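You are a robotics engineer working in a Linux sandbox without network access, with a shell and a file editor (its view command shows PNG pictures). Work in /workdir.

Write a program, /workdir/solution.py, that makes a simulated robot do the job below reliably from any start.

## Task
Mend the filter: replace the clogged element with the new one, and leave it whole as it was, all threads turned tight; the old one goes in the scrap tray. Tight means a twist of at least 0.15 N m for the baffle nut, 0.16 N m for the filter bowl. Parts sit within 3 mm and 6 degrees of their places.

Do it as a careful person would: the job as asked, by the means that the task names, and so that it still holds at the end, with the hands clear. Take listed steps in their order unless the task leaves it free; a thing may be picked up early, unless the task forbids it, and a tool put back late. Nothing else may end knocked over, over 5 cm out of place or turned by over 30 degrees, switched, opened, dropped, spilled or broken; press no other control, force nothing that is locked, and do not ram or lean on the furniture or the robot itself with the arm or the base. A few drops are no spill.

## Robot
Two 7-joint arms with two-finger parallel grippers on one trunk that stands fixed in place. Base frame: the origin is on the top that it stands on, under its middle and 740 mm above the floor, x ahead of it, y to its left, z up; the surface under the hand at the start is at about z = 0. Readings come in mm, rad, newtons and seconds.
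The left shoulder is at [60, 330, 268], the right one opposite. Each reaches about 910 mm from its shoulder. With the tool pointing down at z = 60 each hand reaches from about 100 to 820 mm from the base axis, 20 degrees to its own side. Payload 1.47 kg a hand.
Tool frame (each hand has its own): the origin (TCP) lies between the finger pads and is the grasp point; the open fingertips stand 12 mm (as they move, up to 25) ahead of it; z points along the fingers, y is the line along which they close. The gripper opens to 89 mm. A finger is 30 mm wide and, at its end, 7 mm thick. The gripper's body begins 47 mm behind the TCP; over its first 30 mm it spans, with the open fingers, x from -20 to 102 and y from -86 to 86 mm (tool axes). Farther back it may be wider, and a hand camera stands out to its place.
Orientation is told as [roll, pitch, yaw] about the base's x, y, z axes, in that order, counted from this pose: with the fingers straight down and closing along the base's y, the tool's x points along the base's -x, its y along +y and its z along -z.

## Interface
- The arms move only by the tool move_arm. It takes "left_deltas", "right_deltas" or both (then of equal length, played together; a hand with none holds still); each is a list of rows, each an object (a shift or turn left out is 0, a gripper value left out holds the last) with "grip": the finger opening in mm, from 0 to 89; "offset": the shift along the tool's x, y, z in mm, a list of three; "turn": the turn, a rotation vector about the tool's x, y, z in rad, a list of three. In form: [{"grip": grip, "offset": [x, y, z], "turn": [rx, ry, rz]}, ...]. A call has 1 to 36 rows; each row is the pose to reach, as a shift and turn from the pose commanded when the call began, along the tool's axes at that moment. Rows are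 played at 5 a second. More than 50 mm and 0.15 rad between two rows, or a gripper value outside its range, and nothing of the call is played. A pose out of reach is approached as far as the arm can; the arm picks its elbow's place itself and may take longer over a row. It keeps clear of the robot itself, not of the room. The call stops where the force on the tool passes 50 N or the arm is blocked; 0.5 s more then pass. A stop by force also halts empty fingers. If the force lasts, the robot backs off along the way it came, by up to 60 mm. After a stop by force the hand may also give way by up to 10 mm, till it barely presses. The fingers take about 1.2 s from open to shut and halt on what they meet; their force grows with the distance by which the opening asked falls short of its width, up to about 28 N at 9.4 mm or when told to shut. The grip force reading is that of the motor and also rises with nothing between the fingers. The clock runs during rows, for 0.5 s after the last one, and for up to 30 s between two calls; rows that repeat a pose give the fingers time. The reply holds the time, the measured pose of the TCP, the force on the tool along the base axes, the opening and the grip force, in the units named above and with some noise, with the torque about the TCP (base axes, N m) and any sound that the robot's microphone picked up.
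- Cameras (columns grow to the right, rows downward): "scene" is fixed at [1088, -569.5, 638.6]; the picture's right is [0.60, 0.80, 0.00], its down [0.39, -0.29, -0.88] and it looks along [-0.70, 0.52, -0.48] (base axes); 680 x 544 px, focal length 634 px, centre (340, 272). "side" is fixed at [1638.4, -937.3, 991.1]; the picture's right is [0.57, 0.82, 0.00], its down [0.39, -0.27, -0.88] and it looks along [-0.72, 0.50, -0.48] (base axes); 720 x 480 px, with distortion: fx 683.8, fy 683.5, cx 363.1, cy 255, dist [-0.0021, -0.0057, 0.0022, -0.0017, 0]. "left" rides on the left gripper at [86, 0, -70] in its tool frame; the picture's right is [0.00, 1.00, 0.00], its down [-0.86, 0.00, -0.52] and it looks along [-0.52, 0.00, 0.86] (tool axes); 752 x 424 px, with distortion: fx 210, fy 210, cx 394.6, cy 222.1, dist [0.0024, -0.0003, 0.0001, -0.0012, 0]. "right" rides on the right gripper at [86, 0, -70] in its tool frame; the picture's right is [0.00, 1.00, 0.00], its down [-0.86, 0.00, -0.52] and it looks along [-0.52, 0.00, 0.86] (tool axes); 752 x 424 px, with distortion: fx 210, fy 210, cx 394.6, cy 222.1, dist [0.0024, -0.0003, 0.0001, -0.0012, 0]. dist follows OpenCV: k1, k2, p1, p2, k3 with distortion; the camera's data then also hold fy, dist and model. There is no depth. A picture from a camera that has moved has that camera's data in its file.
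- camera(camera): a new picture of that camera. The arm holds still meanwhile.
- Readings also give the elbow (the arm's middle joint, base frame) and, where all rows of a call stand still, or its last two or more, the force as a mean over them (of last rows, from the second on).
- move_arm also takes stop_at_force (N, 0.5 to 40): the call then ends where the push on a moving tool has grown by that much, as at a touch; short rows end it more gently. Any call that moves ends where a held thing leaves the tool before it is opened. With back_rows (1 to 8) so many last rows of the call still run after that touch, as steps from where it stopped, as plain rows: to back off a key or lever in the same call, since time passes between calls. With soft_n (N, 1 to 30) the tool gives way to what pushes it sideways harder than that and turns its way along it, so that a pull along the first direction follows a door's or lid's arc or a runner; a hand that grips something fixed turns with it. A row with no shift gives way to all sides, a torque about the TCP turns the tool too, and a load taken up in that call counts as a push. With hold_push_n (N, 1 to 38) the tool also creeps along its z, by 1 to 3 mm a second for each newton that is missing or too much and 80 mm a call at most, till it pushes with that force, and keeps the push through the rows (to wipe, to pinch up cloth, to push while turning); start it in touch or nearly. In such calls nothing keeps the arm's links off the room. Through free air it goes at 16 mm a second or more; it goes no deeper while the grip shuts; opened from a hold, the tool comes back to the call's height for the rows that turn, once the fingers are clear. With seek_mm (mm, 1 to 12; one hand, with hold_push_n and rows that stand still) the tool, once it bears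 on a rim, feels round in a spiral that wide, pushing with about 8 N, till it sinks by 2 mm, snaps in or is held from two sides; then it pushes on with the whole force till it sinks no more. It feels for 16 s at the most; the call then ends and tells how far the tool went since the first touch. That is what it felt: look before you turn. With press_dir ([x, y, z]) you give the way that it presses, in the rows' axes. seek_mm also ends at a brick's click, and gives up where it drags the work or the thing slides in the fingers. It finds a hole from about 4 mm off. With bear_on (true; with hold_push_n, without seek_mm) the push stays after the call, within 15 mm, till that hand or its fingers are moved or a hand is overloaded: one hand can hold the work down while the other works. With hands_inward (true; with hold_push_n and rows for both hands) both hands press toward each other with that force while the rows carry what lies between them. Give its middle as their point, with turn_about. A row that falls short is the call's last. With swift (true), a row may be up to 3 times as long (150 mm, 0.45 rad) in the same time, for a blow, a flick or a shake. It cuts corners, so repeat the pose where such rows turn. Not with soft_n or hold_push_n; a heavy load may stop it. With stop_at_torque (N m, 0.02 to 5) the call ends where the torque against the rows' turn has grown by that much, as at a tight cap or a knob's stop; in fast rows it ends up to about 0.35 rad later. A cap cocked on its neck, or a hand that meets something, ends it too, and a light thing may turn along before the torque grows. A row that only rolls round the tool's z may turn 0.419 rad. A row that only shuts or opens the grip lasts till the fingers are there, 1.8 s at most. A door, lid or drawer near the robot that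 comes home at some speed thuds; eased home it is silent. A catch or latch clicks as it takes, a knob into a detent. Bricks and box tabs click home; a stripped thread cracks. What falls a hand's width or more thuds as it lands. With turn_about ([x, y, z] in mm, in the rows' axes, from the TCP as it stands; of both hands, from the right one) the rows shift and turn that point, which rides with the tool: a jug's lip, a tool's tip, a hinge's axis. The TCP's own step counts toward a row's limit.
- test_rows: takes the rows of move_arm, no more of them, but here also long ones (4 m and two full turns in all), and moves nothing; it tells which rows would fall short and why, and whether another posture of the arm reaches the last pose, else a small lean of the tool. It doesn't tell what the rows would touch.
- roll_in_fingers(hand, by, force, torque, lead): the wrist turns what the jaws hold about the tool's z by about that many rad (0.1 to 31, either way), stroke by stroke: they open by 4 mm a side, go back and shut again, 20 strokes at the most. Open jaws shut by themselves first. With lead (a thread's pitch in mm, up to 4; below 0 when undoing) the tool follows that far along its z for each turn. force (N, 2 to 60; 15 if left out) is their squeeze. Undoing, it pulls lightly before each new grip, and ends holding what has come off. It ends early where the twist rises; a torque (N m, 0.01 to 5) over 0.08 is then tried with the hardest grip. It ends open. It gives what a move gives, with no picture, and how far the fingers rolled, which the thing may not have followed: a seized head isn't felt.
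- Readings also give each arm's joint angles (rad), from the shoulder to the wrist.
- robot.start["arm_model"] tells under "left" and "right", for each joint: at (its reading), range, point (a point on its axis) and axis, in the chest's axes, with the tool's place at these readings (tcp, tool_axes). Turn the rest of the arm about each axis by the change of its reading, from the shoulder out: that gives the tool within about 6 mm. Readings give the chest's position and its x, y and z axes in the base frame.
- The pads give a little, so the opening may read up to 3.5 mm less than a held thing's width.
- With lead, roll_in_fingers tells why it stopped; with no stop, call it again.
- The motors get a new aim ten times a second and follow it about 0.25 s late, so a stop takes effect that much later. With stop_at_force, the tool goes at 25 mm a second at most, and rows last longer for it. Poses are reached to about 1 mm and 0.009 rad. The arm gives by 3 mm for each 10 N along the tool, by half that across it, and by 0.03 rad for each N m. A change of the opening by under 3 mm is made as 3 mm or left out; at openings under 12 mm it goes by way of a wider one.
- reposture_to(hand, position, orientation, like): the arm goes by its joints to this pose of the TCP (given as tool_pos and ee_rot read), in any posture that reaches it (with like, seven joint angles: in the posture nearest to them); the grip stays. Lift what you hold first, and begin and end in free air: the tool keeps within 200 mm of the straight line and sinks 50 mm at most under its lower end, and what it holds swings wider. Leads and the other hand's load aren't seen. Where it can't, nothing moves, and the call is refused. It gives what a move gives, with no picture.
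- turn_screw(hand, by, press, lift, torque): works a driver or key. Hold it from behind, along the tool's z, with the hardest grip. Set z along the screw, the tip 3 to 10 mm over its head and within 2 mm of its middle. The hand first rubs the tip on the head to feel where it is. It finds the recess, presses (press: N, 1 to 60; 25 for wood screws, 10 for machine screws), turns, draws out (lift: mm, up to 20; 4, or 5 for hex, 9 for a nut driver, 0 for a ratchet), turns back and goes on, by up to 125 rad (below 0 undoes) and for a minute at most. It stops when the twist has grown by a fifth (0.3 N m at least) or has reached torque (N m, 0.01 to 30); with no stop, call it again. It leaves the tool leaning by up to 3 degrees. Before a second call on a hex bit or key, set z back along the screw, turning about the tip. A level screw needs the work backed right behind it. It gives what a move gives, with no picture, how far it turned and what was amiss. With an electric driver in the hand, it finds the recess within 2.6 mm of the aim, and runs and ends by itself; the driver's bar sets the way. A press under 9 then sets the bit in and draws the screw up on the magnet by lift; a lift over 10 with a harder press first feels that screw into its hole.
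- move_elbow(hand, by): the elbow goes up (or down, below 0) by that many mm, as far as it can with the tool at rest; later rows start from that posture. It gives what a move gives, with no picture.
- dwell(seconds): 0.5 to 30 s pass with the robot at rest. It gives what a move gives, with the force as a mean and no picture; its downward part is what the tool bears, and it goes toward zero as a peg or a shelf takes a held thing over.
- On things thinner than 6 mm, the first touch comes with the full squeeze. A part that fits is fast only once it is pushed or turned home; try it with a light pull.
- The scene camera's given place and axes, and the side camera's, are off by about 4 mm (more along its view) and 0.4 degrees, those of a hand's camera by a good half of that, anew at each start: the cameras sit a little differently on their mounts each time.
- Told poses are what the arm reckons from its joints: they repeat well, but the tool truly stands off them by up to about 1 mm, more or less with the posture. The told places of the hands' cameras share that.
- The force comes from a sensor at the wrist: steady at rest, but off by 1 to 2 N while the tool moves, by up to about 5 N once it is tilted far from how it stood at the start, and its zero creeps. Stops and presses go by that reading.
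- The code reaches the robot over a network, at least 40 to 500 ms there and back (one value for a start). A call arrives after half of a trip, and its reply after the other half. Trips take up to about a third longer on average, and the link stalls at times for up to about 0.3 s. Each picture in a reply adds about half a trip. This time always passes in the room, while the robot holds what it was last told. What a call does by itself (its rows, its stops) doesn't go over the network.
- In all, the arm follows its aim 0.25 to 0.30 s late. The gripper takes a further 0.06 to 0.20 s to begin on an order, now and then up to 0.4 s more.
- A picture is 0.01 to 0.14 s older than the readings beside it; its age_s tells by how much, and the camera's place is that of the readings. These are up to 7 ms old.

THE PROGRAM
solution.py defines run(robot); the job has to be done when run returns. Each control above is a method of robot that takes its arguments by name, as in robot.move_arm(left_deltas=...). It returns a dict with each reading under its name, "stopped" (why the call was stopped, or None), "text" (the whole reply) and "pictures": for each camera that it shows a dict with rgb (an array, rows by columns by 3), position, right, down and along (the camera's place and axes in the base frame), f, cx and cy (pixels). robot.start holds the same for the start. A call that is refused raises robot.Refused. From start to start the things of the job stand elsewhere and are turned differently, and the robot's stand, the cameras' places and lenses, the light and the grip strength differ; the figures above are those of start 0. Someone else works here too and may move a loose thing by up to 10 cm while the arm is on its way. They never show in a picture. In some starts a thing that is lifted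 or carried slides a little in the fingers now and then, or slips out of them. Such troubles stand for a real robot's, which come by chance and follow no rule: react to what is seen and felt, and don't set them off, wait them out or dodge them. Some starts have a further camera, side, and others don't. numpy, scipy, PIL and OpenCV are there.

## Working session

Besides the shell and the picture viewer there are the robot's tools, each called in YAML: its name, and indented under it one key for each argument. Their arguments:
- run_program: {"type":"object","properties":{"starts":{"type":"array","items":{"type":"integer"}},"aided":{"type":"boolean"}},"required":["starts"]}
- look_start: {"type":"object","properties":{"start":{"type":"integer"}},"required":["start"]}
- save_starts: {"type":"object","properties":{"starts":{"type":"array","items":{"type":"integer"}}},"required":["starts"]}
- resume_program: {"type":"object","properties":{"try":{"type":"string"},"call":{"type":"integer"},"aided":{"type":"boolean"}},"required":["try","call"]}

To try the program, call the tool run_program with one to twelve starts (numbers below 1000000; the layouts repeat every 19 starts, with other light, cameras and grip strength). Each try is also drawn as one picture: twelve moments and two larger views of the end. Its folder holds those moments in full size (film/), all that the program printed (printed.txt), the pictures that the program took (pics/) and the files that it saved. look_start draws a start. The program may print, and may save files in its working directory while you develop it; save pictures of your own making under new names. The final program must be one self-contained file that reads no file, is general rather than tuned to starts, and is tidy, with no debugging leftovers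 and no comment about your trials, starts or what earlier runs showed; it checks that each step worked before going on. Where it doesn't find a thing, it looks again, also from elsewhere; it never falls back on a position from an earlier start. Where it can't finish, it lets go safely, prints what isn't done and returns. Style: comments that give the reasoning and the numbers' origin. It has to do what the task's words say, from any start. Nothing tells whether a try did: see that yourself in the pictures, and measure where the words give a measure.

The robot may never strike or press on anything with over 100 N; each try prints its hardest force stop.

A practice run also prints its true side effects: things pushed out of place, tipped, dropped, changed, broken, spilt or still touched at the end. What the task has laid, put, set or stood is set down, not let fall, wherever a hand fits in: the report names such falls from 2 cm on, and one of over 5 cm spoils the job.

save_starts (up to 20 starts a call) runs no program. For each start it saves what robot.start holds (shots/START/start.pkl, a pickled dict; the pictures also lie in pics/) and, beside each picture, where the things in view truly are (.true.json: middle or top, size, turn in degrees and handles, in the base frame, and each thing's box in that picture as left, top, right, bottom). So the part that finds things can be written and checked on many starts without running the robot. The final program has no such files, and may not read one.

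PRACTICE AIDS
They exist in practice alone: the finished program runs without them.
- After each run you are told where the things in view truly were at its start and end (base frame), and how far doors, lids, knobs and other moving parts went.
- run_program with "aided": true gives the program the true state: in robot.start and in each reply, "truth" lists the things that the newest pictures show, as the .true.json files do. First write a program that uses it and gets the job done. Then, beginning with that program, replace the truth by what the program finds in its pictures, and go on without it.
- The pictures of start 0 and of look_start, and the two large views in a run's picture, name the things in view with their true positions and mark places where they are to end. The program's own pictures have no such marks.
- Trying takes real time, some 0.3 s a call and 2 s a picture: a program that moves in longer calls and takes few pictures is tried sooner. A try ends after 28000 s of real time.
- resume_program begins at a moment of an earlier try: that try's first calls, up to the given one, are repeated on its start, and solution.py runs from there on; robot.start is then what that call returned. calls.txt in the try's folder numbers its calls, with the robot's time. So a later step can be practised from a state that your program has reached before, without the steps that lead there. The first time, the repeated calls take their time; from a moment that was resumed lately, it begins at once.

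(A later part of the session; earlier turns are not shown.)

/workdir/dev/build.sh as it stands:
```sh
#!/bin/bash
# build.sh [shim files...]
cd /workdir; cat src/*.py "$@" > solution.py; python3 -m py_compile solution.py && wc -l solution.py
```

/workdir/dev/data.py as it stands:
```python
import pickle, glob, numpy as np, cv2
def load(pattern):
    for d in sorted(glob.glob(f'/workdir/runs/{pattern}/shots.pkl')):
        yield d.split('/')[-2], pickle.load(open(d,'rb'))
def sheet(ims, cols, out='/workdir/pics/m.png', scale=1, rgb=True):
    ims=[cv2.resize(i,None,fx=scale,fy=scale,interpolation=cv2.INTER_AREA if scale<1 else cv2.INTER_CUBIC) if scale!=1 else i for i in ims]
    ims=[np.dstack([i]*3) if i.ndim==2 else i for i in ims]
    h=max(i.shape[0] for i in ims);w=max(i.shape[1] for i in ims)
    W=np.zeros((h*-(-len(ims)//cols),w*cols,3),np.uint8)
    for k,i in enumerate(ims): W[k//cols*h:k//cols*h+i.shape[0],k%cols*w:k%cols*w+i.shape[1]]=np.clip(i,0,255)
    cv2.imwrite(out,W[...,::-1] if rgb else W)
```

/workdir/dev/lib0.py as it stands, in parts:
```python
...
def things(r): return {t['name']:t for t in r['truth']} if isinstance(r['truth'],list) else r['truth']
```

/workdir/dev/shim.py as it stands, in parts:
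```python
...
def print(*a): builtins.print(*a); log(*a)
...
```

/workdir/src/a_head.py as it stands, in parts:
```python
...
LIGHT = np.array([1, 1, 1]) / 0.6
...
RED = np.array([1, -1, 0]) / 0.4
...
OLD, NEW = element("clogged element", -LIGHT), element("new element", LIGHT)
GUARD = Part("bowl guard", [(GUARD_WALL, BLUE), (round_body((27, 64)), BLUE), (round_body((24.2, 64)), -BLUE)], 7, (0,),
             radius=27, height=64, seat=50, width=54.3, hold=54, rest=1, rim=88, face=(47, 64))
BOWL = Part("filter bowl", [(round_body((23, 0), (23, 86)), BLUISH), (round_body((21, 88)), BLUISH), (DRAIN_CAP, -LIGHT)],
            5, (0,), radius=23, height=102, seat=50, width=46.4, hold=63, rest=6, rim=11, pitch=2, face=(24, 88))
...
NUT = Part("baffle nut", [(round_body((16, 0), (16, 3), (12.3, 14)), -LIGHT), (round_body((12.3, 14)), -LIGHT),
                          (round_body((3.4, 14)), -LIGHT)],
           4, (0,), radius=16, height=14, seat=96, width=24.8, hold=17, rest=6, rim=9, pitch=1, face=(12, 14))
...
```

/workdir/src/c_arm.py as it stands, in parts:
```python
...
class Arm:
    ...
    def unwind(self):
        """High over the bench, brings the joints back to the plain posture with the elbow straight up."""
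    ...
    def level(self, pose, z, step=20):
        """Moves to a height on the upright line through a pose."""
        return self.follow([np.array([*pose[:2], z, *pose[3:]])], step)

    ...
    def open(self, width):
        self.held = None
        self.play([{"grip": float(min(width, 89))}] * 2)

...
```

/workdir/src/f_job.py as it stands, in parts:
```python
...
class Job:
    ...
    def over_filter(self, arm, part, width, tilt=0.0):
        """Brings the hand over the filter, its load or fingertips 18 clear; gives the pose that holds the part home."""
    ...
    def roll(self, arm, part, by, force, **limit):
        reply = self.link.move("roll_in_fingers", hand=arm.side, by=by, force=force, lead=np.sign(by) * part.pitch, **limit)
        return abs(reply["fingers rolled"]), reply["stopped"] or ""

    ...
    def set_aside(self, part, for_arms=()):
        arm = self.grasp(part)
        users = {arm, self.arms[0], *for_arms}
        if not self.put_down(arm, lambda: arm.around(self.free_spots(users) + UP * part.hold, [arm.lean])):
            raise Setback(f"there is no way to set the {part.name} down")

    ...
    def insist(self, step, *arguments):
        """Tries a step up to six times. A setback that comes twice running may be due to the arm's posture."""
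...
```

```bash
cd /workdir; cat > dev/inhand.py <<'E'
import sys; sys.path.insert(0,'dev')
from data import *
np.set_printoptions(precision=1, suppress=True, linewidth=200)
for name, shots in load(sys.argv[1]):
    print('==', name)
    for i,s in enumerate(shots):
        if s['tag']=='in_hand':
            t=[v for k,v in s['truth'].items() if k==s['held']]
            if not t: print(i, s['held'], 'no truth', list(s['truth'])); continue
            t=t[0]
            if '-k' in sys.argv: print(t)
            p=np.array(t.get('middle', t.get('centre',t.get('pos',[0,0,0]))))
            print(i, s['held'], s['axes'].T@(p-s['pos']), {k:v for k,v in t.items() if k in('tilt','size','yaw')})
E
python3 dev/inhand.py '021_start74' -k | head -5; python3 dev/inhand.py '021_start[57]*'; grep -c seek runs/021_*/calls.txt
```

```text
== 021_start74
{'name': 'new element', 'centre': [216.0, -222.0, 17.0], 'size': [27.0, 26.0, 34.0], 'yaw': 127.0, 'tilt': 0, 'foot_top_z': [0.0, 34.0]}
16 new element [ 0.2  0.3 18.3] {'size': [27.0, 26.0, 34.0], 'yaw': 127.0, 'tilt': 0}
{'name': 'new element', 'centre': [192.0, 51.0, 139.0], 'size': [27.0, 26.0, 34.0], 'yaw': 136.0, 'tilt': 0, 'foot_top_z': [121.0, 156.0]}
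17 new element [-0.7  0.2 17.6] {'size': [27.0, 26.0, 34.0], 'yaw': 136.0, 'tilt': 0}
== 021_start57
16 new element [ 0.2 -0.3 18.1] {'size': [27.0, 26.0, 34.0], 'yaw': 54.0, 'tilt': 0}
17 new element [-0.1  0.1 18.1] {'size': [27.0, 26.0, 34.0], 'yaw': 59.0, 'tilt': 0}
22 new element [ 0.5 -0.1 18.2] {'size': [27.0, 26.0, 34.0], 'yaw': 49.0, 'tilt': 0}
23 new element [ 0.8  0.5 18.3] {'size': [27.0, 26.0, 34.0], 'yaw': 61.0, 'tilt': 1}
28 new element [-0.1 -0.3 17.9] {'size': [27.0, 26.0, 34.0], 'yaw': 50.0, 'tilt': 0}
29 new element [ 0.1  0.  18.1] {'size': [27.0, 26.0, 34.0], 'yaw': 61.0, 'tilt': 0}
34 new element [-0.1  0.5 17.6] {'size': [27.0, 26.0, 34.0], 'yaw': 51.0, 'tilt': 0}
35 new element [-0.5  0.2 18.2] {'size': [27.0, 26.0, 34.0], 'yaw': 62.0, 'tilt': 0}
40 new element [-1.7  0.3 18.2] {'size': [27.0, 26.0, 34.0], 'yaw': 51.0, 'tilt': 0}
41 new element [-0.6 -0.2 17.3] {'size': [27.0, 26.0, 34.0], 'yaw': 62.0, 'tilt': 0}
44 baffle nut [ 0.1  0.  21.8] {'size': [33.0, 31.0, 14.0], 'yaw': -152.0, 'tilt': 0}
45 baffle nut [ 0.2  0.3 21.8] {'size': [33.0, 31.0, 14.0], 'yaw': 176.0, 'tilt': 0}
50 baffle nut [ 1.1  0.1 21.6] {'size': [33.0, 31.0, 14.0], 'yaw': 164.0, 'tilt': 0}
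51 baffle nut [ 0.8  0.1 21.7] {'size': [33.0, 31.0, 14.0], 'yaw': 176.0, 'tilt': 0}
56 baffle nut [ 1.5 -0.1 21.8] {'size': [33.0, 31.0, 14.0], 'yaw': 164.0, 'tilt': 0}
62 baffle nut [ 0.2  0.4 21.9] {'size': [33.0, 31.0, 14.0], 'yaw': 163.0, 'tilt': 0}
63 baffle nut [-0.5  0.  21.7] {'size': [33.0, 31.0, 14.0], 'yaw': 176.0, 'tilt': 0}
68 baffle nut [-0.7  0.2 21.5] {'size': [33.0, 31.0, 14.0], 'yaw': 165.0, 'tilt': 0}
69 baffle nut [-0.2  0.4 21.5] {'size': [33.0, 31.0, 14.0], 'yaw': 176.0, 'tilt': 0}
72 filter bowl [ 0.3 -0.1 23.7] {'size': [47.0, 46.0, 102.0], 'yaw': 135.0, 'tilt': 0}
73 filter bowl [ 0.6  0.1 28.2] {'size': [47.0, 46.0, 102.0], 'yaw': 161.0, 'tilt': 0}
78 filter bowl [ 1.1 -0.  23.5] {'size': [47.0, 46.0, 102.0], 'yaw': 144.0, 'tilt': 0}
79 filter bowl [ 0.5  0.6 23. ] {'size': [47.0, 46.0, 102.0], 'yaw': 161.0, 'tilt': 0}
82 bowl guard [-0.8  0.5 34. ] {'size': [54.0, 54.0, 64.0], 'yaw': -23.0, 'tilt': 0}
83 bowl guard [-0.7  0.9 34. ] {'size': [54.0, 54.0, 64.0], 'yaw': 2.0, 'tilt': 1}
== 021_start74
16 new element [ 0.2  0.3 18.3] {'size': [27.0, 26.0, 34.0], 'yaw': 127.0, 'tilt': 0}
17 new element [-0.7  0.2 17.6] {'size': [27.0, 26.0, 34.0], 'yaw': 136.0, 'tilt': 0}
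22 new element [-2.2  0.4 18. ] {'size': [27.0, 26.0, 34.0], 'yaw': 149.0, 'tilt': 0}
23 new element [-2.  -0.4 18.1] {'size': [27.0, 26.0, 34.0], 'yaw': 151.0, 'tilt': 1}
26 baffle nut [-1.1  0.7 21.6] {'size': [33.0, 31.0, 14.0], 'yaw': 85.0, 'tilt': 0}
27 baffle nut [-1.7 -0.3 21.8] {'size': [33.0, 31.0, 14.0], 'yaw': 79.0, 'tilt': 0}
30 filter bowl [-1.7  0.6 23.9] {'size': [47.0, 46.0, 102.0], 'yaw': 107.0, 'tilt': 0}
31 filter bowl [-1.9 -0.3 23.8] {'size': [47.0, 46.0, 102.0], 'yaw': 89.0, 'tilt': 1}
34 bowl guard [-1.1  0.5 34.6] {'size': [54.0, 54.0, 64.0], 'yaw': -98.0, 'tilt': 0}
35 bowl guard [-1.6  0.3 35. ] {'size': [54.0, 54.0, 64.0], 'yaw': -90.0, 'tilt': 0}
== 021_start75
21 new element [-2.5  0.4 18.1] {'size': [27.0, 26.0, 34.0], 'yaw': 24.0, 'tilt': 0}
22 new element [-1.8 -0.5 17.8] {'size': [27.0, 26.0, 34.0], 'yaw': 58.0, 'tilt': 0}
25 baffle nut [-1.5 -0.4 22.6] {'size': [33.0, 31.0, 14.0], 'yaw': 93.0, 'tilt': 0}
26 baffle nut [-1.7  0.1 22.1] {'size': [33.0, 31.0, 14.0], 'yaw': 101.0, 'tilt': 0}
31 baffle nut [-3.1 -0.2 22.4] {'size': [33.0, 31.0, 14.0], 'yaw': 93.0, 'tilt': 0}
32 baffle nut [-2.4  0.1 21.7] {'size': [33.0, 31.0, 14.0], 'yaw': 101.0, 'tilt': 0}
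35 filter bowl [-2.8 -0.1 24.3] {'size': [47.0, 46.0, 102.0], 'yaw': 74.0, 'tilt': 0}
36 filter bowl [-3.   0.1 33.4] {'size': [47.0, 46.0, 102.0], 'yaw': 90.0, 'tilt': 0}
41 filter bowl [-2.4  0.3 24.2] {'size': [47.0, 46.0, 102.0], 'yaw': 74.0, 'tilt': 0}
42 filter bowl [-1.4  0.1 27.4] {'size': [47.0, 46.0, 102.0], 'yaw': 90.0, 'tilt': 0}
47 filter bowl [-2.2  0.2 24. ] {'size': [47.0, 46.0, 102.0], 'yaw': 74.0, 'tilt': 0}
48 filter bowl [-1.7 -0.5 24.1] {'size': [47.0, 46.0, 102.0], 'yaw': 90.0, 'tilt': 0}
51 bowl guard [-2.9  0.1 34.5] {'size': [54.0, 54.0, 64.0], 'yaw': -79.0, 'tilt': 0}
52 bowl guard [-2.1  0.1 34.4] {'size': [54.0, 54.0, 64.0], 'yaw': -90.0, 'tilt': 0}
runs/021_start57/calls.txt:0
runs/021_start63/calls.txt:0
runs/021_start65/calls.txt:0
runs/021_start74/calls.txt:0
runs/021_start75/calls.txt:0
```

```bash
cd /workdir; awk 'NR>=196 && NR<=345' runs/021_start65/log.txt | cut -c1-170 | grep -vE "^  [0-9.]+ [lr] move.*w=.*\] $" | head -110; cat runs/021_*/log.txt | grep -oE "J=\[[^]]*\]" | awk -F, '{print int($2*2)/2}' | sort -n | uniq -c
```

```text
>> put_down left _
-- plan _ 120 36.8 -> [380.34, 236.15, 29.0, 2.86, 0.0] cpu 0.0
   shot 12
   fit new element [538.98, 173.6, 0.0, 0.0, 0.0] d [0.0, 0.0, 0.0] s=0.00
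   search new element 3222 [427.48, 86.23, 0.0, 0.0, 0.0] s=0.10
   fit bowl guard [381.25, 54.66, 0.0, 0.0, 0.0] d [-1.1, -1.35, 0.0] s=0.57
-- review left None -> False cpu 0.9
  1210.6 l move [380.9, 236.3, 28.7] roll=3.14 t=-0.01 w=24.0 F=[-0.5, 0.2, 0.6] J=[0.2, 0.1, 0.0] ["stopped in row 10 (left hand): the force on the tool changed by as mu
-- touch [380.34, 236.15, 29.0, 2.86, 0.0] 29.0 -> -0.3 cpu 0.0
   shot 13
   fit baffle nut [382.11, 235.6, 0.0, 0.0, 0.0] d [1.28, -0.59, 0.0] s=0.48
   search baffle nut 3721 [382.13, 235.61, 0.0, 0.0, 0.0] s=0.48
>> scrap clogged element
-- plan _ 120 37.6 -> [845.94, -9.86, 35.78, 2.73, 0.75] cpu 0.2
>> take_off left clogged element 0.75
-- plan _ 58.0 51.6 -> [593.04, 59.85, 93.78, 2.67, 0.75] cpu 0.0
>> put_down left _ scrap tray
-- plan _ 120 37.6 -> [845.94, -9.86, 35.78, 2.73, 0.75] cpu 0.0
   shot 14
   fit scrap tray [871.73, -5.47, 0.0, 0.13, 0.0] d [-1.55, 5.06, 0.0] s=0.49
   search scrap tray 5292 [868.82, -2.19, 0.0, 0.09, 0.0] s=0.41
-- review left scrap tray -> True cpu 0.2
-- plan _ 120 37.6 -> [844.37, -4.82, 35.78, 2.74, 0.75] cpu 0.0
   shot 15
   fit scrap tray [871.71, -4.94, 0.0, 0.12, 0.0] d [-0.02, 0.53, 0.0] s=0.50
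-- review left scrap tray -> False cpu 0.1
  1249.8 l move [844.7, -5.3, 35.2] roll=3.14 t=0.75 w=26.4 F=[-1.2, 0.8, 1.6] J=[0.4, 0.1, -0.1] ["stopped in row 10 (left hand): the force on the tool changed by as muc
-- touch [844.37, -4.82, 35.78, 2.74, 0.75] 35.78 -> -0.58 cpu 0.0
   shot 16
   fit clogged element [852.15, -8.97, 4.0, 0.0, 0.0] d [-0.18, -0.42, 0.0] s=0.27
   search clogged element 2895 [919.49, 45.23, 4.0, 0.0, 0.0] s=0.24
   search clogged element 13251 [910.54, 22.48, 17.0, 1.08, 1.57] s=0.24
Setback: the clogged element isn't where it was put.
>> back_off
>> scrap clogged element
-- plan _ 120 37.6 -> [844.33, -4.2, 35.78, 2.74, 0.75] cpu 0.2
>> find_again clogged element
-- go_to [851.73, -8.18, 240.91] 260 3.14 -> False cpu 0.0
-- go_to [851.73, -8.18, 240.91] 260 1.6 -> False cpu 0.0
-- go_to [851.73, -8.18, 240.91] 260 4.7 -> False cpu 0.0
>> survey _
-- go_to [399.4, 244.52, 540.0] 540.0 3.14 -> True cpu 0.0
-- go_to [340.23, -120.31, 540.0] 540.0 3.14 -> True cpu 0.0
   shot 17
   shot 18
   search clogged element 58308 [661.48, -468.33, 0.0, 0.0, 0.0] s=0.28
   search clogged element 265830 [888.81, -490.3, 13.0, 2.91, 1.57] s=0.25
-- go_to [399.4, 244.52, 540.0] 540.0 2.0 -> True cpu 0.0
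-- go_to [340.23, -120.31, 540.0] 540.0 2.0 -> True cpu 0.0
   shot 19
   shot 20
   search clogged element 58308 [713.79, 268.82, 0.0, 0.0, 0.0] s=0.21
   search clogged element 265830 [63.43, -484.03, 13.0, -0.04, 1.57] s=0.08
-- go_to [399.4, 244.52, 540.0] 540.0 4.3 -> True cpu 0.0
-- go_to [340.23, -120.31, 540.0] 540.0 4.3 -> True cpu 0.0
   shot 21
   shot 22
   search clogged element 58308 [712.22, 254.29, 0.0, 0.0, 0.0] s=0.32
   search clogged element 265830 [754.28, 251.27, 13.0, 3.14, 1.57] s=0.31
>> pick left clogged element _
-- plan _ 120 49.6 -> None cpu 0.0
>> pick right clogged element _
-- plan _ 120 49.6 -> None cpu 0.0
Setback: the clogged element is out of reach.
>> back_off
>> scrap clogged element
-- plan _ 120 37.6 -> [844.33, -4.2, 35.78, 2.74, 0.75] cpu 0.3
>> pick left clogged element _
-- plan _ 120 49.6 -> None cpu 0.0
>> pick right clogged element _
-- plan _ 120 49.6 -> None cpu 0.0
Setback: the clogged element is out of reach.
>> back_off
>> scrap clogged element
-- plan _ 120 37.6 -> [844.33, -4.2, 35.78, 2.74, 0.75] cpu 0.3
>> pick left clogged element _
-- plan _ 120 49.6 -> None cpu 0.0
>> pick right clogged element _
-- plan _ 120 49.6 -> None cpu 0.0
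Setback: the clogged element is out of reach.
>> back_off
>> scrap clogged element
-- plan _ 120 37.6 -> [844.33, -4.2, 35.78, 2.74, 0.75] cpu 0.2
>> pick left clogged element _
-- plan _ 120 49.6 -> None cpu 0.0
>> pick right clogged element _
-- plan _ 120 49.6 -> None cpu 0.0
Setback: the clogged element is out of reach.
>> back_off
>> scrap clogged element
-- plan _ 120 37.6 -> [844.33, -4.2, 35.78, 2.74, 0.75] cpu 0.2
>> pick left clogged element _
-- plan _ 120 49.6 -> None cpu 0.0
>> pick right clogged element _
-- plan _ 120 49.6 -> None cpu 0.0
Setback: the clogged element is out of reach.
Not done: scrap the clogged element; fit the new element; screw on the baffle nut; screw on the filter bowl; snap on the bowl guard.
>> back_off False
>> set_aside bowl guard
>> pick left bowl guard _
-- plan _ 120 78.3 -> [381.25, 54.66, 66.0, 2.43, 0.0] cpu 0.0
   shot 23
   fit bowl guard [381.15, 53.27, 0.0, 0.0, 0.0] d [-0.1, -1.39, 0.0] s=0.58
   fit new element [538.27, 173.46, 0.0, 0.0, 0.0] d [-0.71, -0.14, 0.0] s=0.61
   fit baffle nut [382.24, 235.23, 0.0, 0.0, 0.0] d [0.13, -0.37, 0.0] s=0.18
   search baffle nut 3721 [389.64, 219.31, 0.0, 0.0, 0.0] s=0.42
-- review left bowl guard -> True cpu 0.7
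-- plan _ 120 78.3 -> [381.15, 53.27, 66.0, 2.43, 0.0] cpu 0.0
   shot 24
   fit bowl guard [381.57, 53.51, 0.0, 0.0, 0.0] d [0.42, 0.24, 0.0] s=0.59
     24 -2
     33 -1.5
      8 -1
     94 -0.5
    869 0
     58 0.5
     11 1
```

```bash
cd /workdir; cat > dev/show.py <<'E'
import sys; sys.path.insert(0,'dev')
from data import *
name, shots = next(load(sys.argv[1]))
ims=[]
for i in map(int, sys.argv[2].split(',')):
    im=np.array(shots[i]['pic']['rgb']).copy(); cv2.putText(im,f"{i} {shots[i]['tag']}",(5,20),0,0.6,(255,255,0),1); ims.append(im)
sheet(ims, 2)
E
python3 dev/show.py 021_start65 6,12,15,16,21,23; sed -n 1,200p dev/v.py
```

```text
import sys, os
sys.path.insert(0,'/workdir/dev')
from data import *
import glob as _g
exec('\n'.join(open(f).read() for f in sorted(_g.glob('/workdir/src/[a-e]_*.py'))))
def view(s, mount=np.zeros(6)):
    return View(s['pic'], (s['pos'], s['axes'], s['width']) if s['cam'] in ('left','right') and s.get('side',s['cam'])==s['cam'] else None, mount)
def foot(s, kind):
    t=s['truth'][kind.name]; return np.array(t['centre'],float)-UP*kind.height/2
def crop(s, p, half, size=240, img=None, v=None):
    v=v or view(s); c=v.project(np.array(p,float)); d=np.linalg.norm(p-v.position)
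    k=size/2/(half*v.focal[0]/max((p-v.position)@v.axes[2],20))
    M=np.array([[k,0,size/2-k*c[0]],[0,k,size/2-k*c[1]]])
    if img is None: img=(np.exp(v.colour)-0.15).clip(0,3)**0.8*130
    return cv2.warpAffine(img.astype(np.float32),M,(size,size),flags=cv2.INTER_CUBIC).clip(0,255).astype(np.uint8).copy(), M
KINDS={k.name:k for k in (GUARD,BOWL,NUT,OLD,NEW)}
def picks(shots):
    """(shot, kind) for the looks before a pick"""
    for i,s in enumerate(shots):
        if s['tag']=='before_pick':
            nxt=[t for t in shots[i:] if t['held']]
            if nxt: yield s, KINDS[nxt[0]['held']]
def fpose(shots):
    t=shots[0]['truth']['bowl guard']; return np.array([*t['centre'][:2],0,np.radians(t['yaw']),0])
def draw(s, shape, pose, half, size=300, v=None):
    v=v or view(s); pose=np.pad(pose,(0,11-len(pose)))
    c=placed(np.vstack([p for p,_ in shape]),pose); c=(c.max(0)+c.min(0))/2
    im,M=crop(s,c,half,size,img=(np.exp(v.colour)-0.15).clip(0,3)**0.8*130,v=v)
    for p,_ in shape:
        b,n=outline(v,placed(p,pose)); px=v.project(placed(b@p,pose),pose[5:])
        ok=sample(v.clear,px)>.99
        for q,nn,o in zip(px@M[:,:2].T+M[:,2],n,ok):
            cv2.circle(im,tuple(q.round().astype(int)),1,(255,255,0) if o else (255,0,0),-1)
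    return im
MS=[2.5]*3+[0.005]*3
def score(shape, items):
    tot=[]
    for v,p in items:
        p=np.pad(p,(0,11-len(p)))
        for patch,colour in shape:
            b,n=outline(v,placed(patch,p)); px=v.project(placed(b@patch,p),p[5:]); ok=sample(v.clear,px)>.99
            x,y=(sample(s,px) for s in v.slopes); a=x*n[:,:1]+y*n[:,1:]; l=x*n[:,1:]-y*n[:,:1]
            tot+=list((strength(a)-strength(l)+np.maximum(squash(a@colour),0))[ok])
    return np.mean(tot)
def tune(make, x0, items, step=1.0, rounds=3):
    x=np.array(x0,float)
    for r in range(rounds):
        for i in range(len(x)):
            c=[x[i]+d*step/(r+1) for d in (-2,-1,0,1,2)]
            sc=[score(make(*np.r_[x[:i],q,x[i+1:]]),items) for q in c]
            x[i]=c[int(np.argmax(sc))]
    return x, max(sc)
def calibrate(shots):
    cal=[s for s in shots if s['tag']=='cal']
    p,sc=fit(SHAPES['filter'],[view(s) for s in cal],fpose(shots),[3,3,0,.05,0]+MS,3)
    return p[:5],p[5:],cal[0]['cam']
def tpose(s):
    a=s['axes']; return np.arctan2(-a[0,1],a[1,1]), np.arctan2(a[2,0],-a[2,2])
def tray_pose(s):
    t=s['truth']['filter scrap']; return np.array([*t['top'][:2],0,np.radians(t['yaw']),0])
def leaf_pose(s):
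    t=s['truth']['leaflet']; a=np.radians(t['yaw']); return np.array([*(np.array(t['centre'][:2])-96.5*heading(a+np.pi/2)[:2]),0,a,0])
```

View /workdir/pics/m.png

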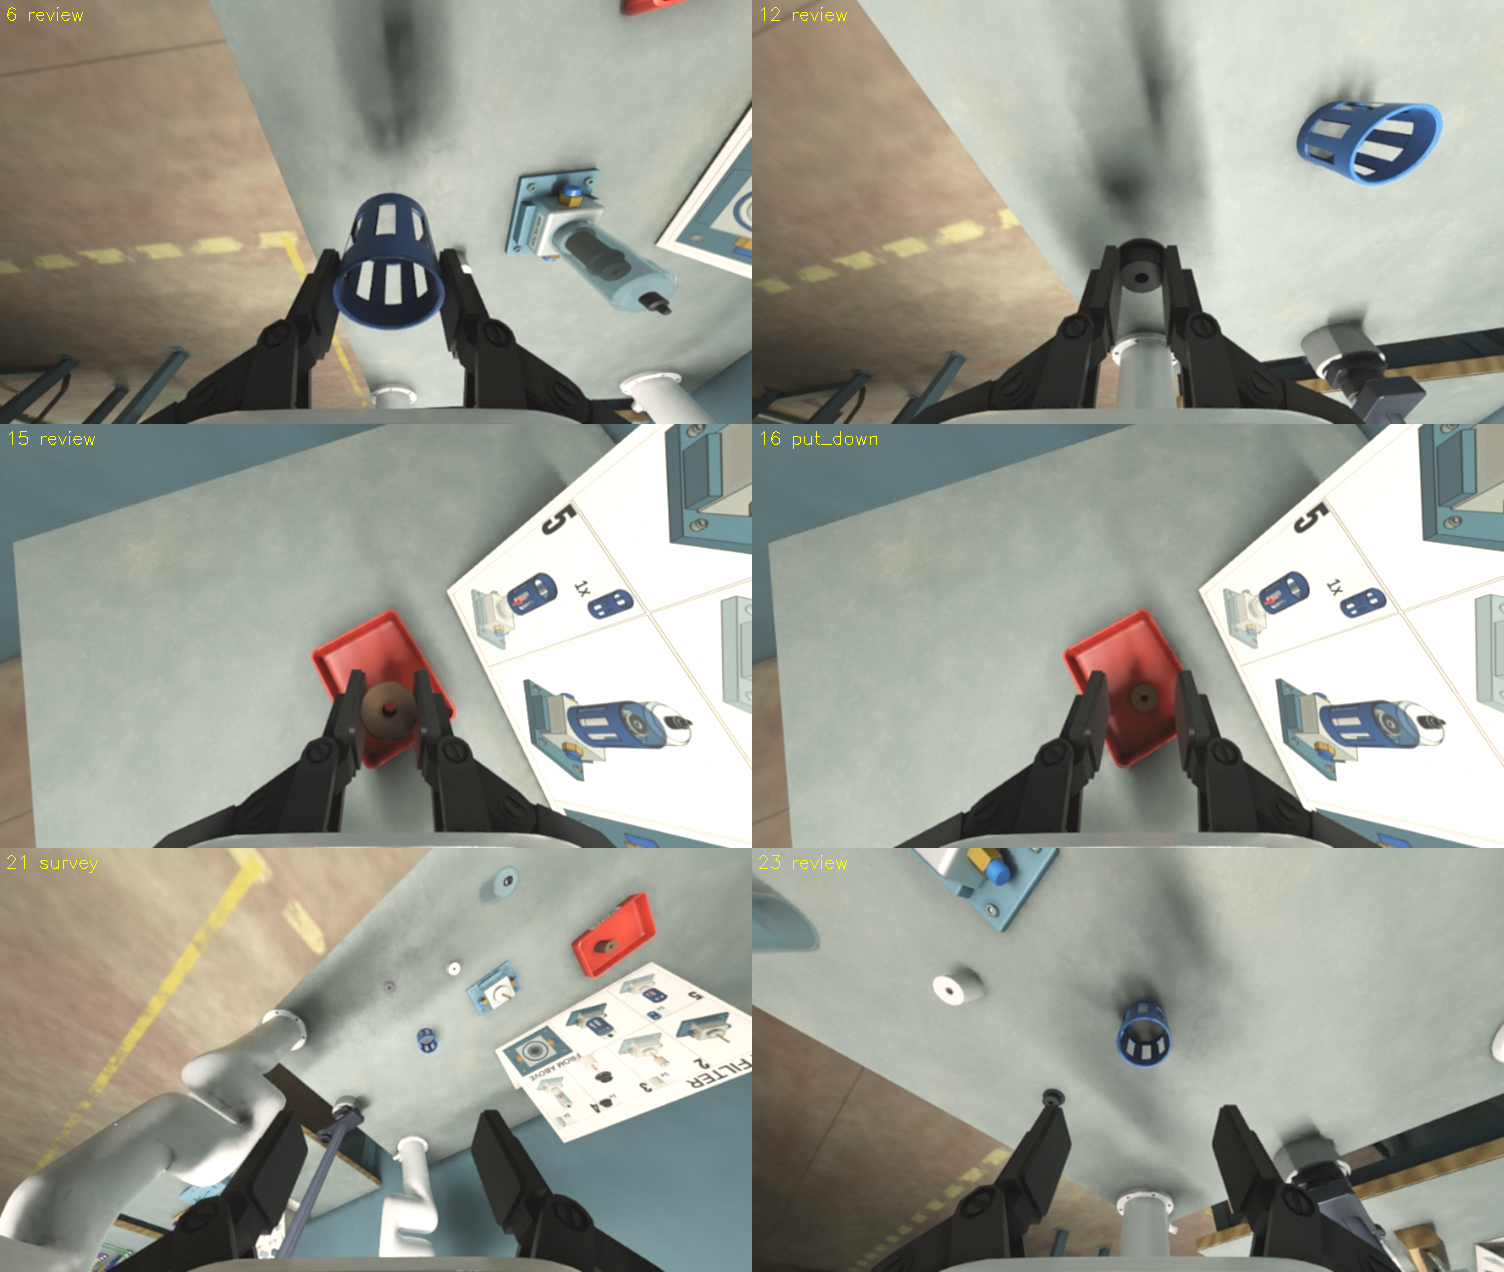

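```bash
cd /workdir
cat > dev/exp_torque.py <<'E'


def mend(self):
    robot = self.link.robot
    self.insist(self.get_bearings)
    arm = self.arms[0]
    arm.unwind()
    def yaw(part):
        t = [t for t in robot.camera(camera=arm.side).get('truth', []) if t['name'] == part.name]
        return t[0]['yaw'] if t else 0
    self.set_aside(GUARD)
    for part in (BOWL, NUT):
        pose = self.over_filter(arm, part, part.width + 26); arm.level(pose, pose[2])
        y0 = yaw(part)
        d = lambda: int(round((y0 - yaw(part) + 180) % 360 - 180))
        self.roll(arm, part, -1.2, 55, torque=0.8)
        out = [d()]
        for tq in (0.05, 0.1, 0.15, 0.22, 0.3, 0.3):
            turn, stop = self.roll(arm, part, 3, 30, torque=tq)
            out.append(f"{tq}:{d()}/{turn:.2f}{'' if 'torque' in stop else '!' + stop[:20]}")
        print(part.name, 'steps', *out)
        for back in (0.9, 2.0, 2.9):
            self.roll(arm, part, -back, 55, torque=0.8)
            out = [d()]
            for tq in (0.22, 0.3, 0.3):
                turn, stop = self.roll(arm, part, 6, 30, torque=tq)
                out.append(f"{tq}:{d()}/{turn:.2f}{'' if 'torque' in stop else '!' + stop[:20]}")
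            print('   again', *out)
        out = []
        for tq in (0.4, 0.5) + ((0.8,) if part is NUT else ()):
            turn, stop = self.roll(arm, part, 2, 30, torque=tq)
            out.append(f"{tq}:{d()}/{turn:.2f}{'' if 'torque' in stop else '!' + stop[:30]}{'CRACK' if 'crack' in self.link.reading['text'] else ''}")
        print('   more', *out)
        arm.open(part.width + 20); arm.level(pose, 230)
        if part is BOWL: self.set_aside(part)
Job.mend = mend
E
dev/build.sh dev/shim.py dev/exp_torque.py
```

```text
1214 solution.py
```

run_program:
  starts: [57,63,65,74,75,41]
  aided: true

```text
start 57: the program ran to its end; ended at 830 s after 158 calls; force stops 0; side effects: none; picture: runs/022_start57/film.png
truly, at the start (base frame, mm): new element middle [647.0, -44.0, 17.0], turned 54.0 degrees; baffle nut middle [500.0, -57.0, 103.0], turned 0.0 degrees; filter bowl middle [500.0, -57.0, 101.0], turned 0.0 degrees; bowl guard middle [500.0, -57.0, 82.0], turned 0.0 degrees; clogged element middle [500.0, -57.0, 79.0], turned 0.0 degrees; filter scrap top [199.0, -135.0, 4.0], turned 12.0 degrees; leaflet middle [623.0, 190.0, 133.0], turned -4.0 degrees; scrap tray middle [199.0, -135.0, 15.0], turned 12.0 degrees
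truly, at the end (base frame, mm): new element middle [647.0, -44.0, 17.0], turned 54.0 degrees; baffle nut middle [500.0, -57.0, 103.0], turned -25.0 degrees; filter bowl middle [679.0, -258.0, 51.0], turned 157.0 degrees; bowl guard middle [500.0, -257.0, 32.0], turned -22.0 degrees; clogged element middle [500.0, -57.0, 79.0], turned 0.0 degrees; filter scrap top [199.0, -135.0, 4.0], turned 12.0 degrees
filter bowl steps -69 0.05:-24/0.68 0.1:-20/0.02 0.15:-14/0.00 0.22:-7/0.02 0.3:-2/0.02 0.3:-2/0.00
   again -54 0.22:-7/0.70 0.3:-2/0.02 0.3:-1/0.02
   again -116 0.22:-10/1.87 0.3:-2/0.02 0.3:-1/0.00
   again -167 0.22:-6/2.65 0.3:-3/0.02 0.3:-2/0.02
   more 0.4:-2/0.02 0.5:-1/0.10
baffle nut steps -67 0.05:-6/0.70 0.1:-2/0.02 0.15:5/0.02 0.22:18/0.16 0.3:21/0.02 0.3:25/0.02
   again -27 0.22:15/0.51 0.3:21/0.49 0.3:22/0.02
   again -90 0.22:10/1.47 0.3:16/0.00 0.3:21/0.02
   again -145 0.22:15/2.36 0.3:15/0.24 0.3:16/0.00
   more 0.4:22/0.00 0.5:24/2.01! 0.8:25/2.01!
The filter is mended.

start 63: the program ran to its end; ended at 846 s after 158 calls; force stops 0; side effects: none; picture: runs/022_start63/film.png
truly, at the start (base frame, mm): new element middle [128.0, -91.0, 17.0], turned 119.0 degrees; baffle nut middle [193.0, -150.0, 103.0], turned -90.0 degrees; filter bowl middle [193.0, -150.0, 101.0], turned -90.0 degrees; bowl guard middle [193.0, -150.0, 82.0], turned -90.0 degrees; filter scrap top [192.0, 142.0, 4.0], turned -113.0 degrees; leaflet middle [590.0, -84.0, 133.0], turned -80.0 degrees
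truly, at the end (base frame, mm): new element middle [128.0, -91.0, 17.0], turned 119.0 degrees; baffle nut middle [193.0, -150.0, 103.0], turned -114.0 degrees; filter bowl middle [373.0, -310.0, 51.0], turned -138.0 degrees; bowl guard middle [353.0, -151.0, 32.0], turned -112.0 degrees; clogged element middle [193.0, -150.0, 79.0], turned -90.0 degrees; filter scrap top [192.0, 142.0, 4.0], turned -113.0 degrees
filter bowl steps -69 0.05:-24/0.70 0.1:-19/0.02 0.15:-14/0.02 0.22:-6/0.02 0.3:-2/0.02 0.3:-1/0.02
   again -52 0.22:-8/0.52 0.3:-2/0.00 0.3:-1/0.00
   again -115 0.22:-9/1.50 0.3:-1/0.02 0.3:-2/0.02
   again -168 0.22:-7/2.79 0.3:-2/0.02 0.3:0/0.02
   more 0.4:-2/0.00 0.5:-2/0.00
baffle nut steps -69 0.05:-10/0.72 0.1:-3/0.02 0.15:2/0.02 0.22:12/0.02 0.3:19/0.02 0.3:21/0.02
   again -27 0.22:20/1.13 0.3:21/0.02 0.3:24/4.57
   again -87 0.22:13/1.48 0.3:21/0.91 0.3:23/0.02
   again -139 0.22:14/2.36 0.3:21/0.49 0.3:22/0.02
   more 0.4:23/2.01! 0.5:23/2.01! 0.8:24/2.01!
The filter is mended.

start 65: the program ran to its end; ended at 973 s after 161 calls; force stops 0; side effects: none; picture: runs/022_start65/film.png
truly, at the start (base frame, mm): new element middle [538.0, 174.0, 17.0], turned -69.0 degrees; baffle nut middle [600.0, 57.0, 103.0], turned -180.0 degrees; filter bowl middle [600.0, 57.0, 101.0], turned 180.0 degrees; bowl guard middle [600.0, 57.0, 82.0], turned 180.0 degrees; clogged element middle [600.0, 57.0, 79.0], turned -180.0 degrees; filter scrap top [870.0, -4.0, 4.0], turned -173.0 degrees; leaflet middle [736.0, -218.0, 133.0], turned 179.0 degrees
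truly, at the end (base frame, mm): new element middle [538.0, 174.0, 17.0], turned -69.0 degrees; baffle nut middle [600.0, 57.0, 103.0], turned 156.0 degrees; filter bowl middle [381.0, 56.0, 51.0], turned 143.0 degrees; bowl guard middle [681.0, 256.0, 32.0], turned -160.0 degrees; clogged element middle [600.0, 57.0, 79.0], turned 180.0 degrees; filter scrap top [870.0, -4.0, 4.0], turned -173.0 degrees
filter bowl steps -69 0.05:-24/0.72 0.1:-19/0.02 0.15:-14/0.02 0.22:-8/0.02 0.3:-2/0.02 0.3:-2/0.02
   again -53 0.22:-8/0.72 0.3:-2/0.02 0.3:-2/0.02
   again -116 0.22:-10/1.94 0.3:-3/0.02 0.3:-2/0.02
   again -168 0.22:-10/2.85 0.3:-2/0.02 0.3:-1/0.02
   more 0.4:0/0.02 0.5:-1/0.02
baffle nut steps -69 0.05:-9/0.72 0.1:-2/0.04 0.15:4/0.04 0.22:10/0.30 0.3:17/0.02 0.3:21/0.02
   again -28 0.22:13/0.54 0.3:21/0.89 0.3:21/0.02
   again -90 0.22:16/1.94 0.3:17/0.02 0.3:22/0.89
   again -142 0.22:15/2.32 0.3:21/0.37 0.3:22/0.02
   more 0.4:23/2.01! 0.5:24/2.01! 0.8:24/2.01!
The filter is mended.

start 74: the program ran to its end; ended at 818 s after 159 calls; force stops 0; side effects: none; picture: runs/022_start74/film.png
truly, at the start (base frame, mm): new element middle [215.0, -222.0, 17.0], turned 127.0 degrees; baffle nut middle [193.0, 50.0, 103.0], turned -90.0 degrees; filter bowl middle [193.0, 50.0, 101.0], turned -90.0 degrees; bowl guard middle [193.0, 50.0, 82.0], turned -90.0 degrees; clogged element middle [193.0, 50.0, 79.0], turned -90.0 degrees; filter scrap top [217.0, 221.0, 4.0], turned -113.0 degrees; scrap tray middle [217.0, 221.0, 15.0], turned -113.0 degrees; leaflet middle [508.0, -39.0, 133.0], turned -89.0 degrees
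truly, at the end (base frame, mm): new element middle [215.0, -222.0, 17.0], turned 127.0 degrees; baffle nut middle [193.0, 50.0, 103.0], turned -118.0 degrees; filter bowl middle [314.0, 49.0, 51.0], turned -73.0 degrees; bowl guard middle [194.0, -109.0, 32.0], turned -98.0 degrees; clogged element middle [193.0, 50.0, 79.0], turned -90.0 degrees; filter scrap top [217.0, 221.0, 4.0], turned -113.0 degrees
filter bowl steps -68 0.05:-24/0.72 0.1:-19/0.02 0.15:-14/0.02 0.22:-7/0.02 0.3:-3/0.02 0.3:-1/0.02
   again -53 0.22:-8/0.72 0.3:-2/0.02 0.3:-2/0.02
   again -116 0.22:-8/1.50 0.3:-2/0.02 0.3:0/0.02
   again -167 0.22:-7/2.81 0.3:-3/0.02 0.3:-1/0.02
   more 0.4:-1/0.02 0.5:-1/0.02
baffle nut steps -68 0.05:-7/0.72 0.1:1/0.02 0.15:5/0.04 0.22:9/0.02 0.3:22/0.12 0.3:23/0.02
   again -25 0.22:13/0.37 0.3:22/0.02 0.3:23/0.02
   again -89 0.22:16/1.50 0.3:21/0.51 0.3:23/0.02
   again -140 0.22:15/2.37 0.3:20/0.37 0.3:22/0.02
   more 0.4:23/0.02 0.5:24/2.01! 0.8:28/2.01!
The filter is mended.

start 75: the program ran to its end; ended at 827 s after 162 calls; force stops 0; side effects: none; picture: runs/022_start75/film.png
truly, at the start (base frame, mm): new element middle [194.0, -278.0, 17.0], turned -4.0 degrees; baffle nut middle [193.0, -50.0, 103.0], turned -90.0 degrees; filter bowl middle [193.0, -50.0, 101.0], turned -90.0 degrees; bowl guard middle [193.0, -50.0, 82.0], turned -90.0 degrees; clogged element middle [193.0, -50.0, 79.0], turned -90.0 degrees; filter scrap top [284.0, 227.0, 4.0], turned -55.0 degrees; leaflet middle [501.0, -48.0, 133.0], turned -93.0 degrees; scrap tray middle [284.0, 227.0, 15.0], turned -55.0 degrees
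truly, at the end (base frame, mm): new element middle [194.0, -278.0, 17.0], turned -4.0 degrees; baffle nut middle [193.0, -50.0, 103.0], turned -114.0 degrees; filter bowl middle [313.0, -49.0, 51.0], turned -106.0 degrees; bowl guard middle [173.0, 111.0, 32.0], turned -80.0 degrees; clogged element middle [193.0, -50.0, 79.0], turned -90.0 degrees; filter scrap top [284.0, 227.0, 4.0], turned -55.0 degrees
filter bowl steps -69 0.05:-23/0.72 0.1:-19/0.02 0.15:-14/0.02 0.22:-7/0.02 0.3:-2/0.02 0.3:-2/0.02
   again -53 0.22:-8/0.70 0.3:-2/0.02 0.3:-2/0.02
   again -116 0.22:-9/1.94 0.3:-2/0.02 0.3:-1/0.02
   again -167 0.22:-9/2.79 0.3:-2/0.02 0.3:-1/0.02
   more 0.4:-1/0.02 0.5:0/0.02
baffle nut steps -69 0.05:-11/0.91 0.1:-3/0.02 0.15:2/0.02 0.22:9/0.02 0.3:17/0.02 0.3:20/0.02
   again -30 0.22:12/0.52 0.3:21/0.89 0.3:21/0.02
   again -90 0.22:15/1.50 0.3:18/0.02 0.3:21/0.51
   again -144 0.22:8/2.57 0.3:17/0.02 0.3:23/0.02
   more 0.4:23/0.02 0.5:24/1.31!it turns too hard, or the stro 0.8:24/2.01!
The filter is mended.

start 41: the program ran to its end; ended at 875 s after 157 calls; force stops 0; side effects: none; picture: runs/022_start41/film.png
truly, at the start (base frame, mm): new element middle [369.0, -247.0, 17.0], turned -152.0 degrees; baffle nut middle [172.0, -182.0, 103.0], turned -45.0 degrees; filter bowl middle [172.0, -182.0, 101.0], turned -45.0 degrees; bowl guard middle [172.0, -182.0, 82.0], turned -45.0 degrees; clogged element middle [172.0, -182.0, 79.0], turned -45.0 degrees; filter scrap top [108.0, 106.0, 4.0], turned -74.0 degrees; leaflet middle [474.0, 41.0, 133.0], turned -48.0 degrees
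truly, at the end (base frame, mm): new element middle [369.0, -247.0, 17.0], turned -152.0 degrees; baffle nut middle [172.0, -182.0, 103.0], turned -70.0 degrees; filter bowl middle [352.0, -401.0, 51.0], turned 68.0 degrees; bowl guard middle [271.0, -61.0, 32.0], turned -46.0 degrees; clogged element middle [172.0, -182.0, 79.0], turned -45.0 degrees; filter scrap top [108.0, 106.0, 4.0], turned -74.0 degrees
filter bowl steps -69 0.05:-22/0.70 0.1:-19/0.02 0.15:-13/0.02 0.22:-7/0.02 0.3:-2/0.02 0.3:-1/0.02
   again -52 0.22:-7/0.70 0.3:-2/0.02 0.3:-1/0.02
   again -116 0.22:-9/1.90 0.3:-3/0.02 0.3:-2/0.02
   again -167 0.22:-7/2.74 0.3:-1/0.02 0.3:-1/0.02
   more 0.4:0/0.02 0.5:-1/0.02
baffle nut steps -68 0.05:-3/0.70 0.1:0/0.02 0.15:8/0.02 0.22:10/0.02 0.3:20/0.02 0.3:23/0.02
   again -24 0.22:8/0.37 0.3:22/0.12 0.3:23/2.50
   again -88 0.22:10/1.48 0.3:17/0.02 0.3:20/0.02
   again -145 0.22:14/2.74 0.3:24/5.60 0.3:24/0.02
   more 0.4:24/2.01! 0.5:25/2.01! 0.8:25/2.01!
The filter is mended.
```

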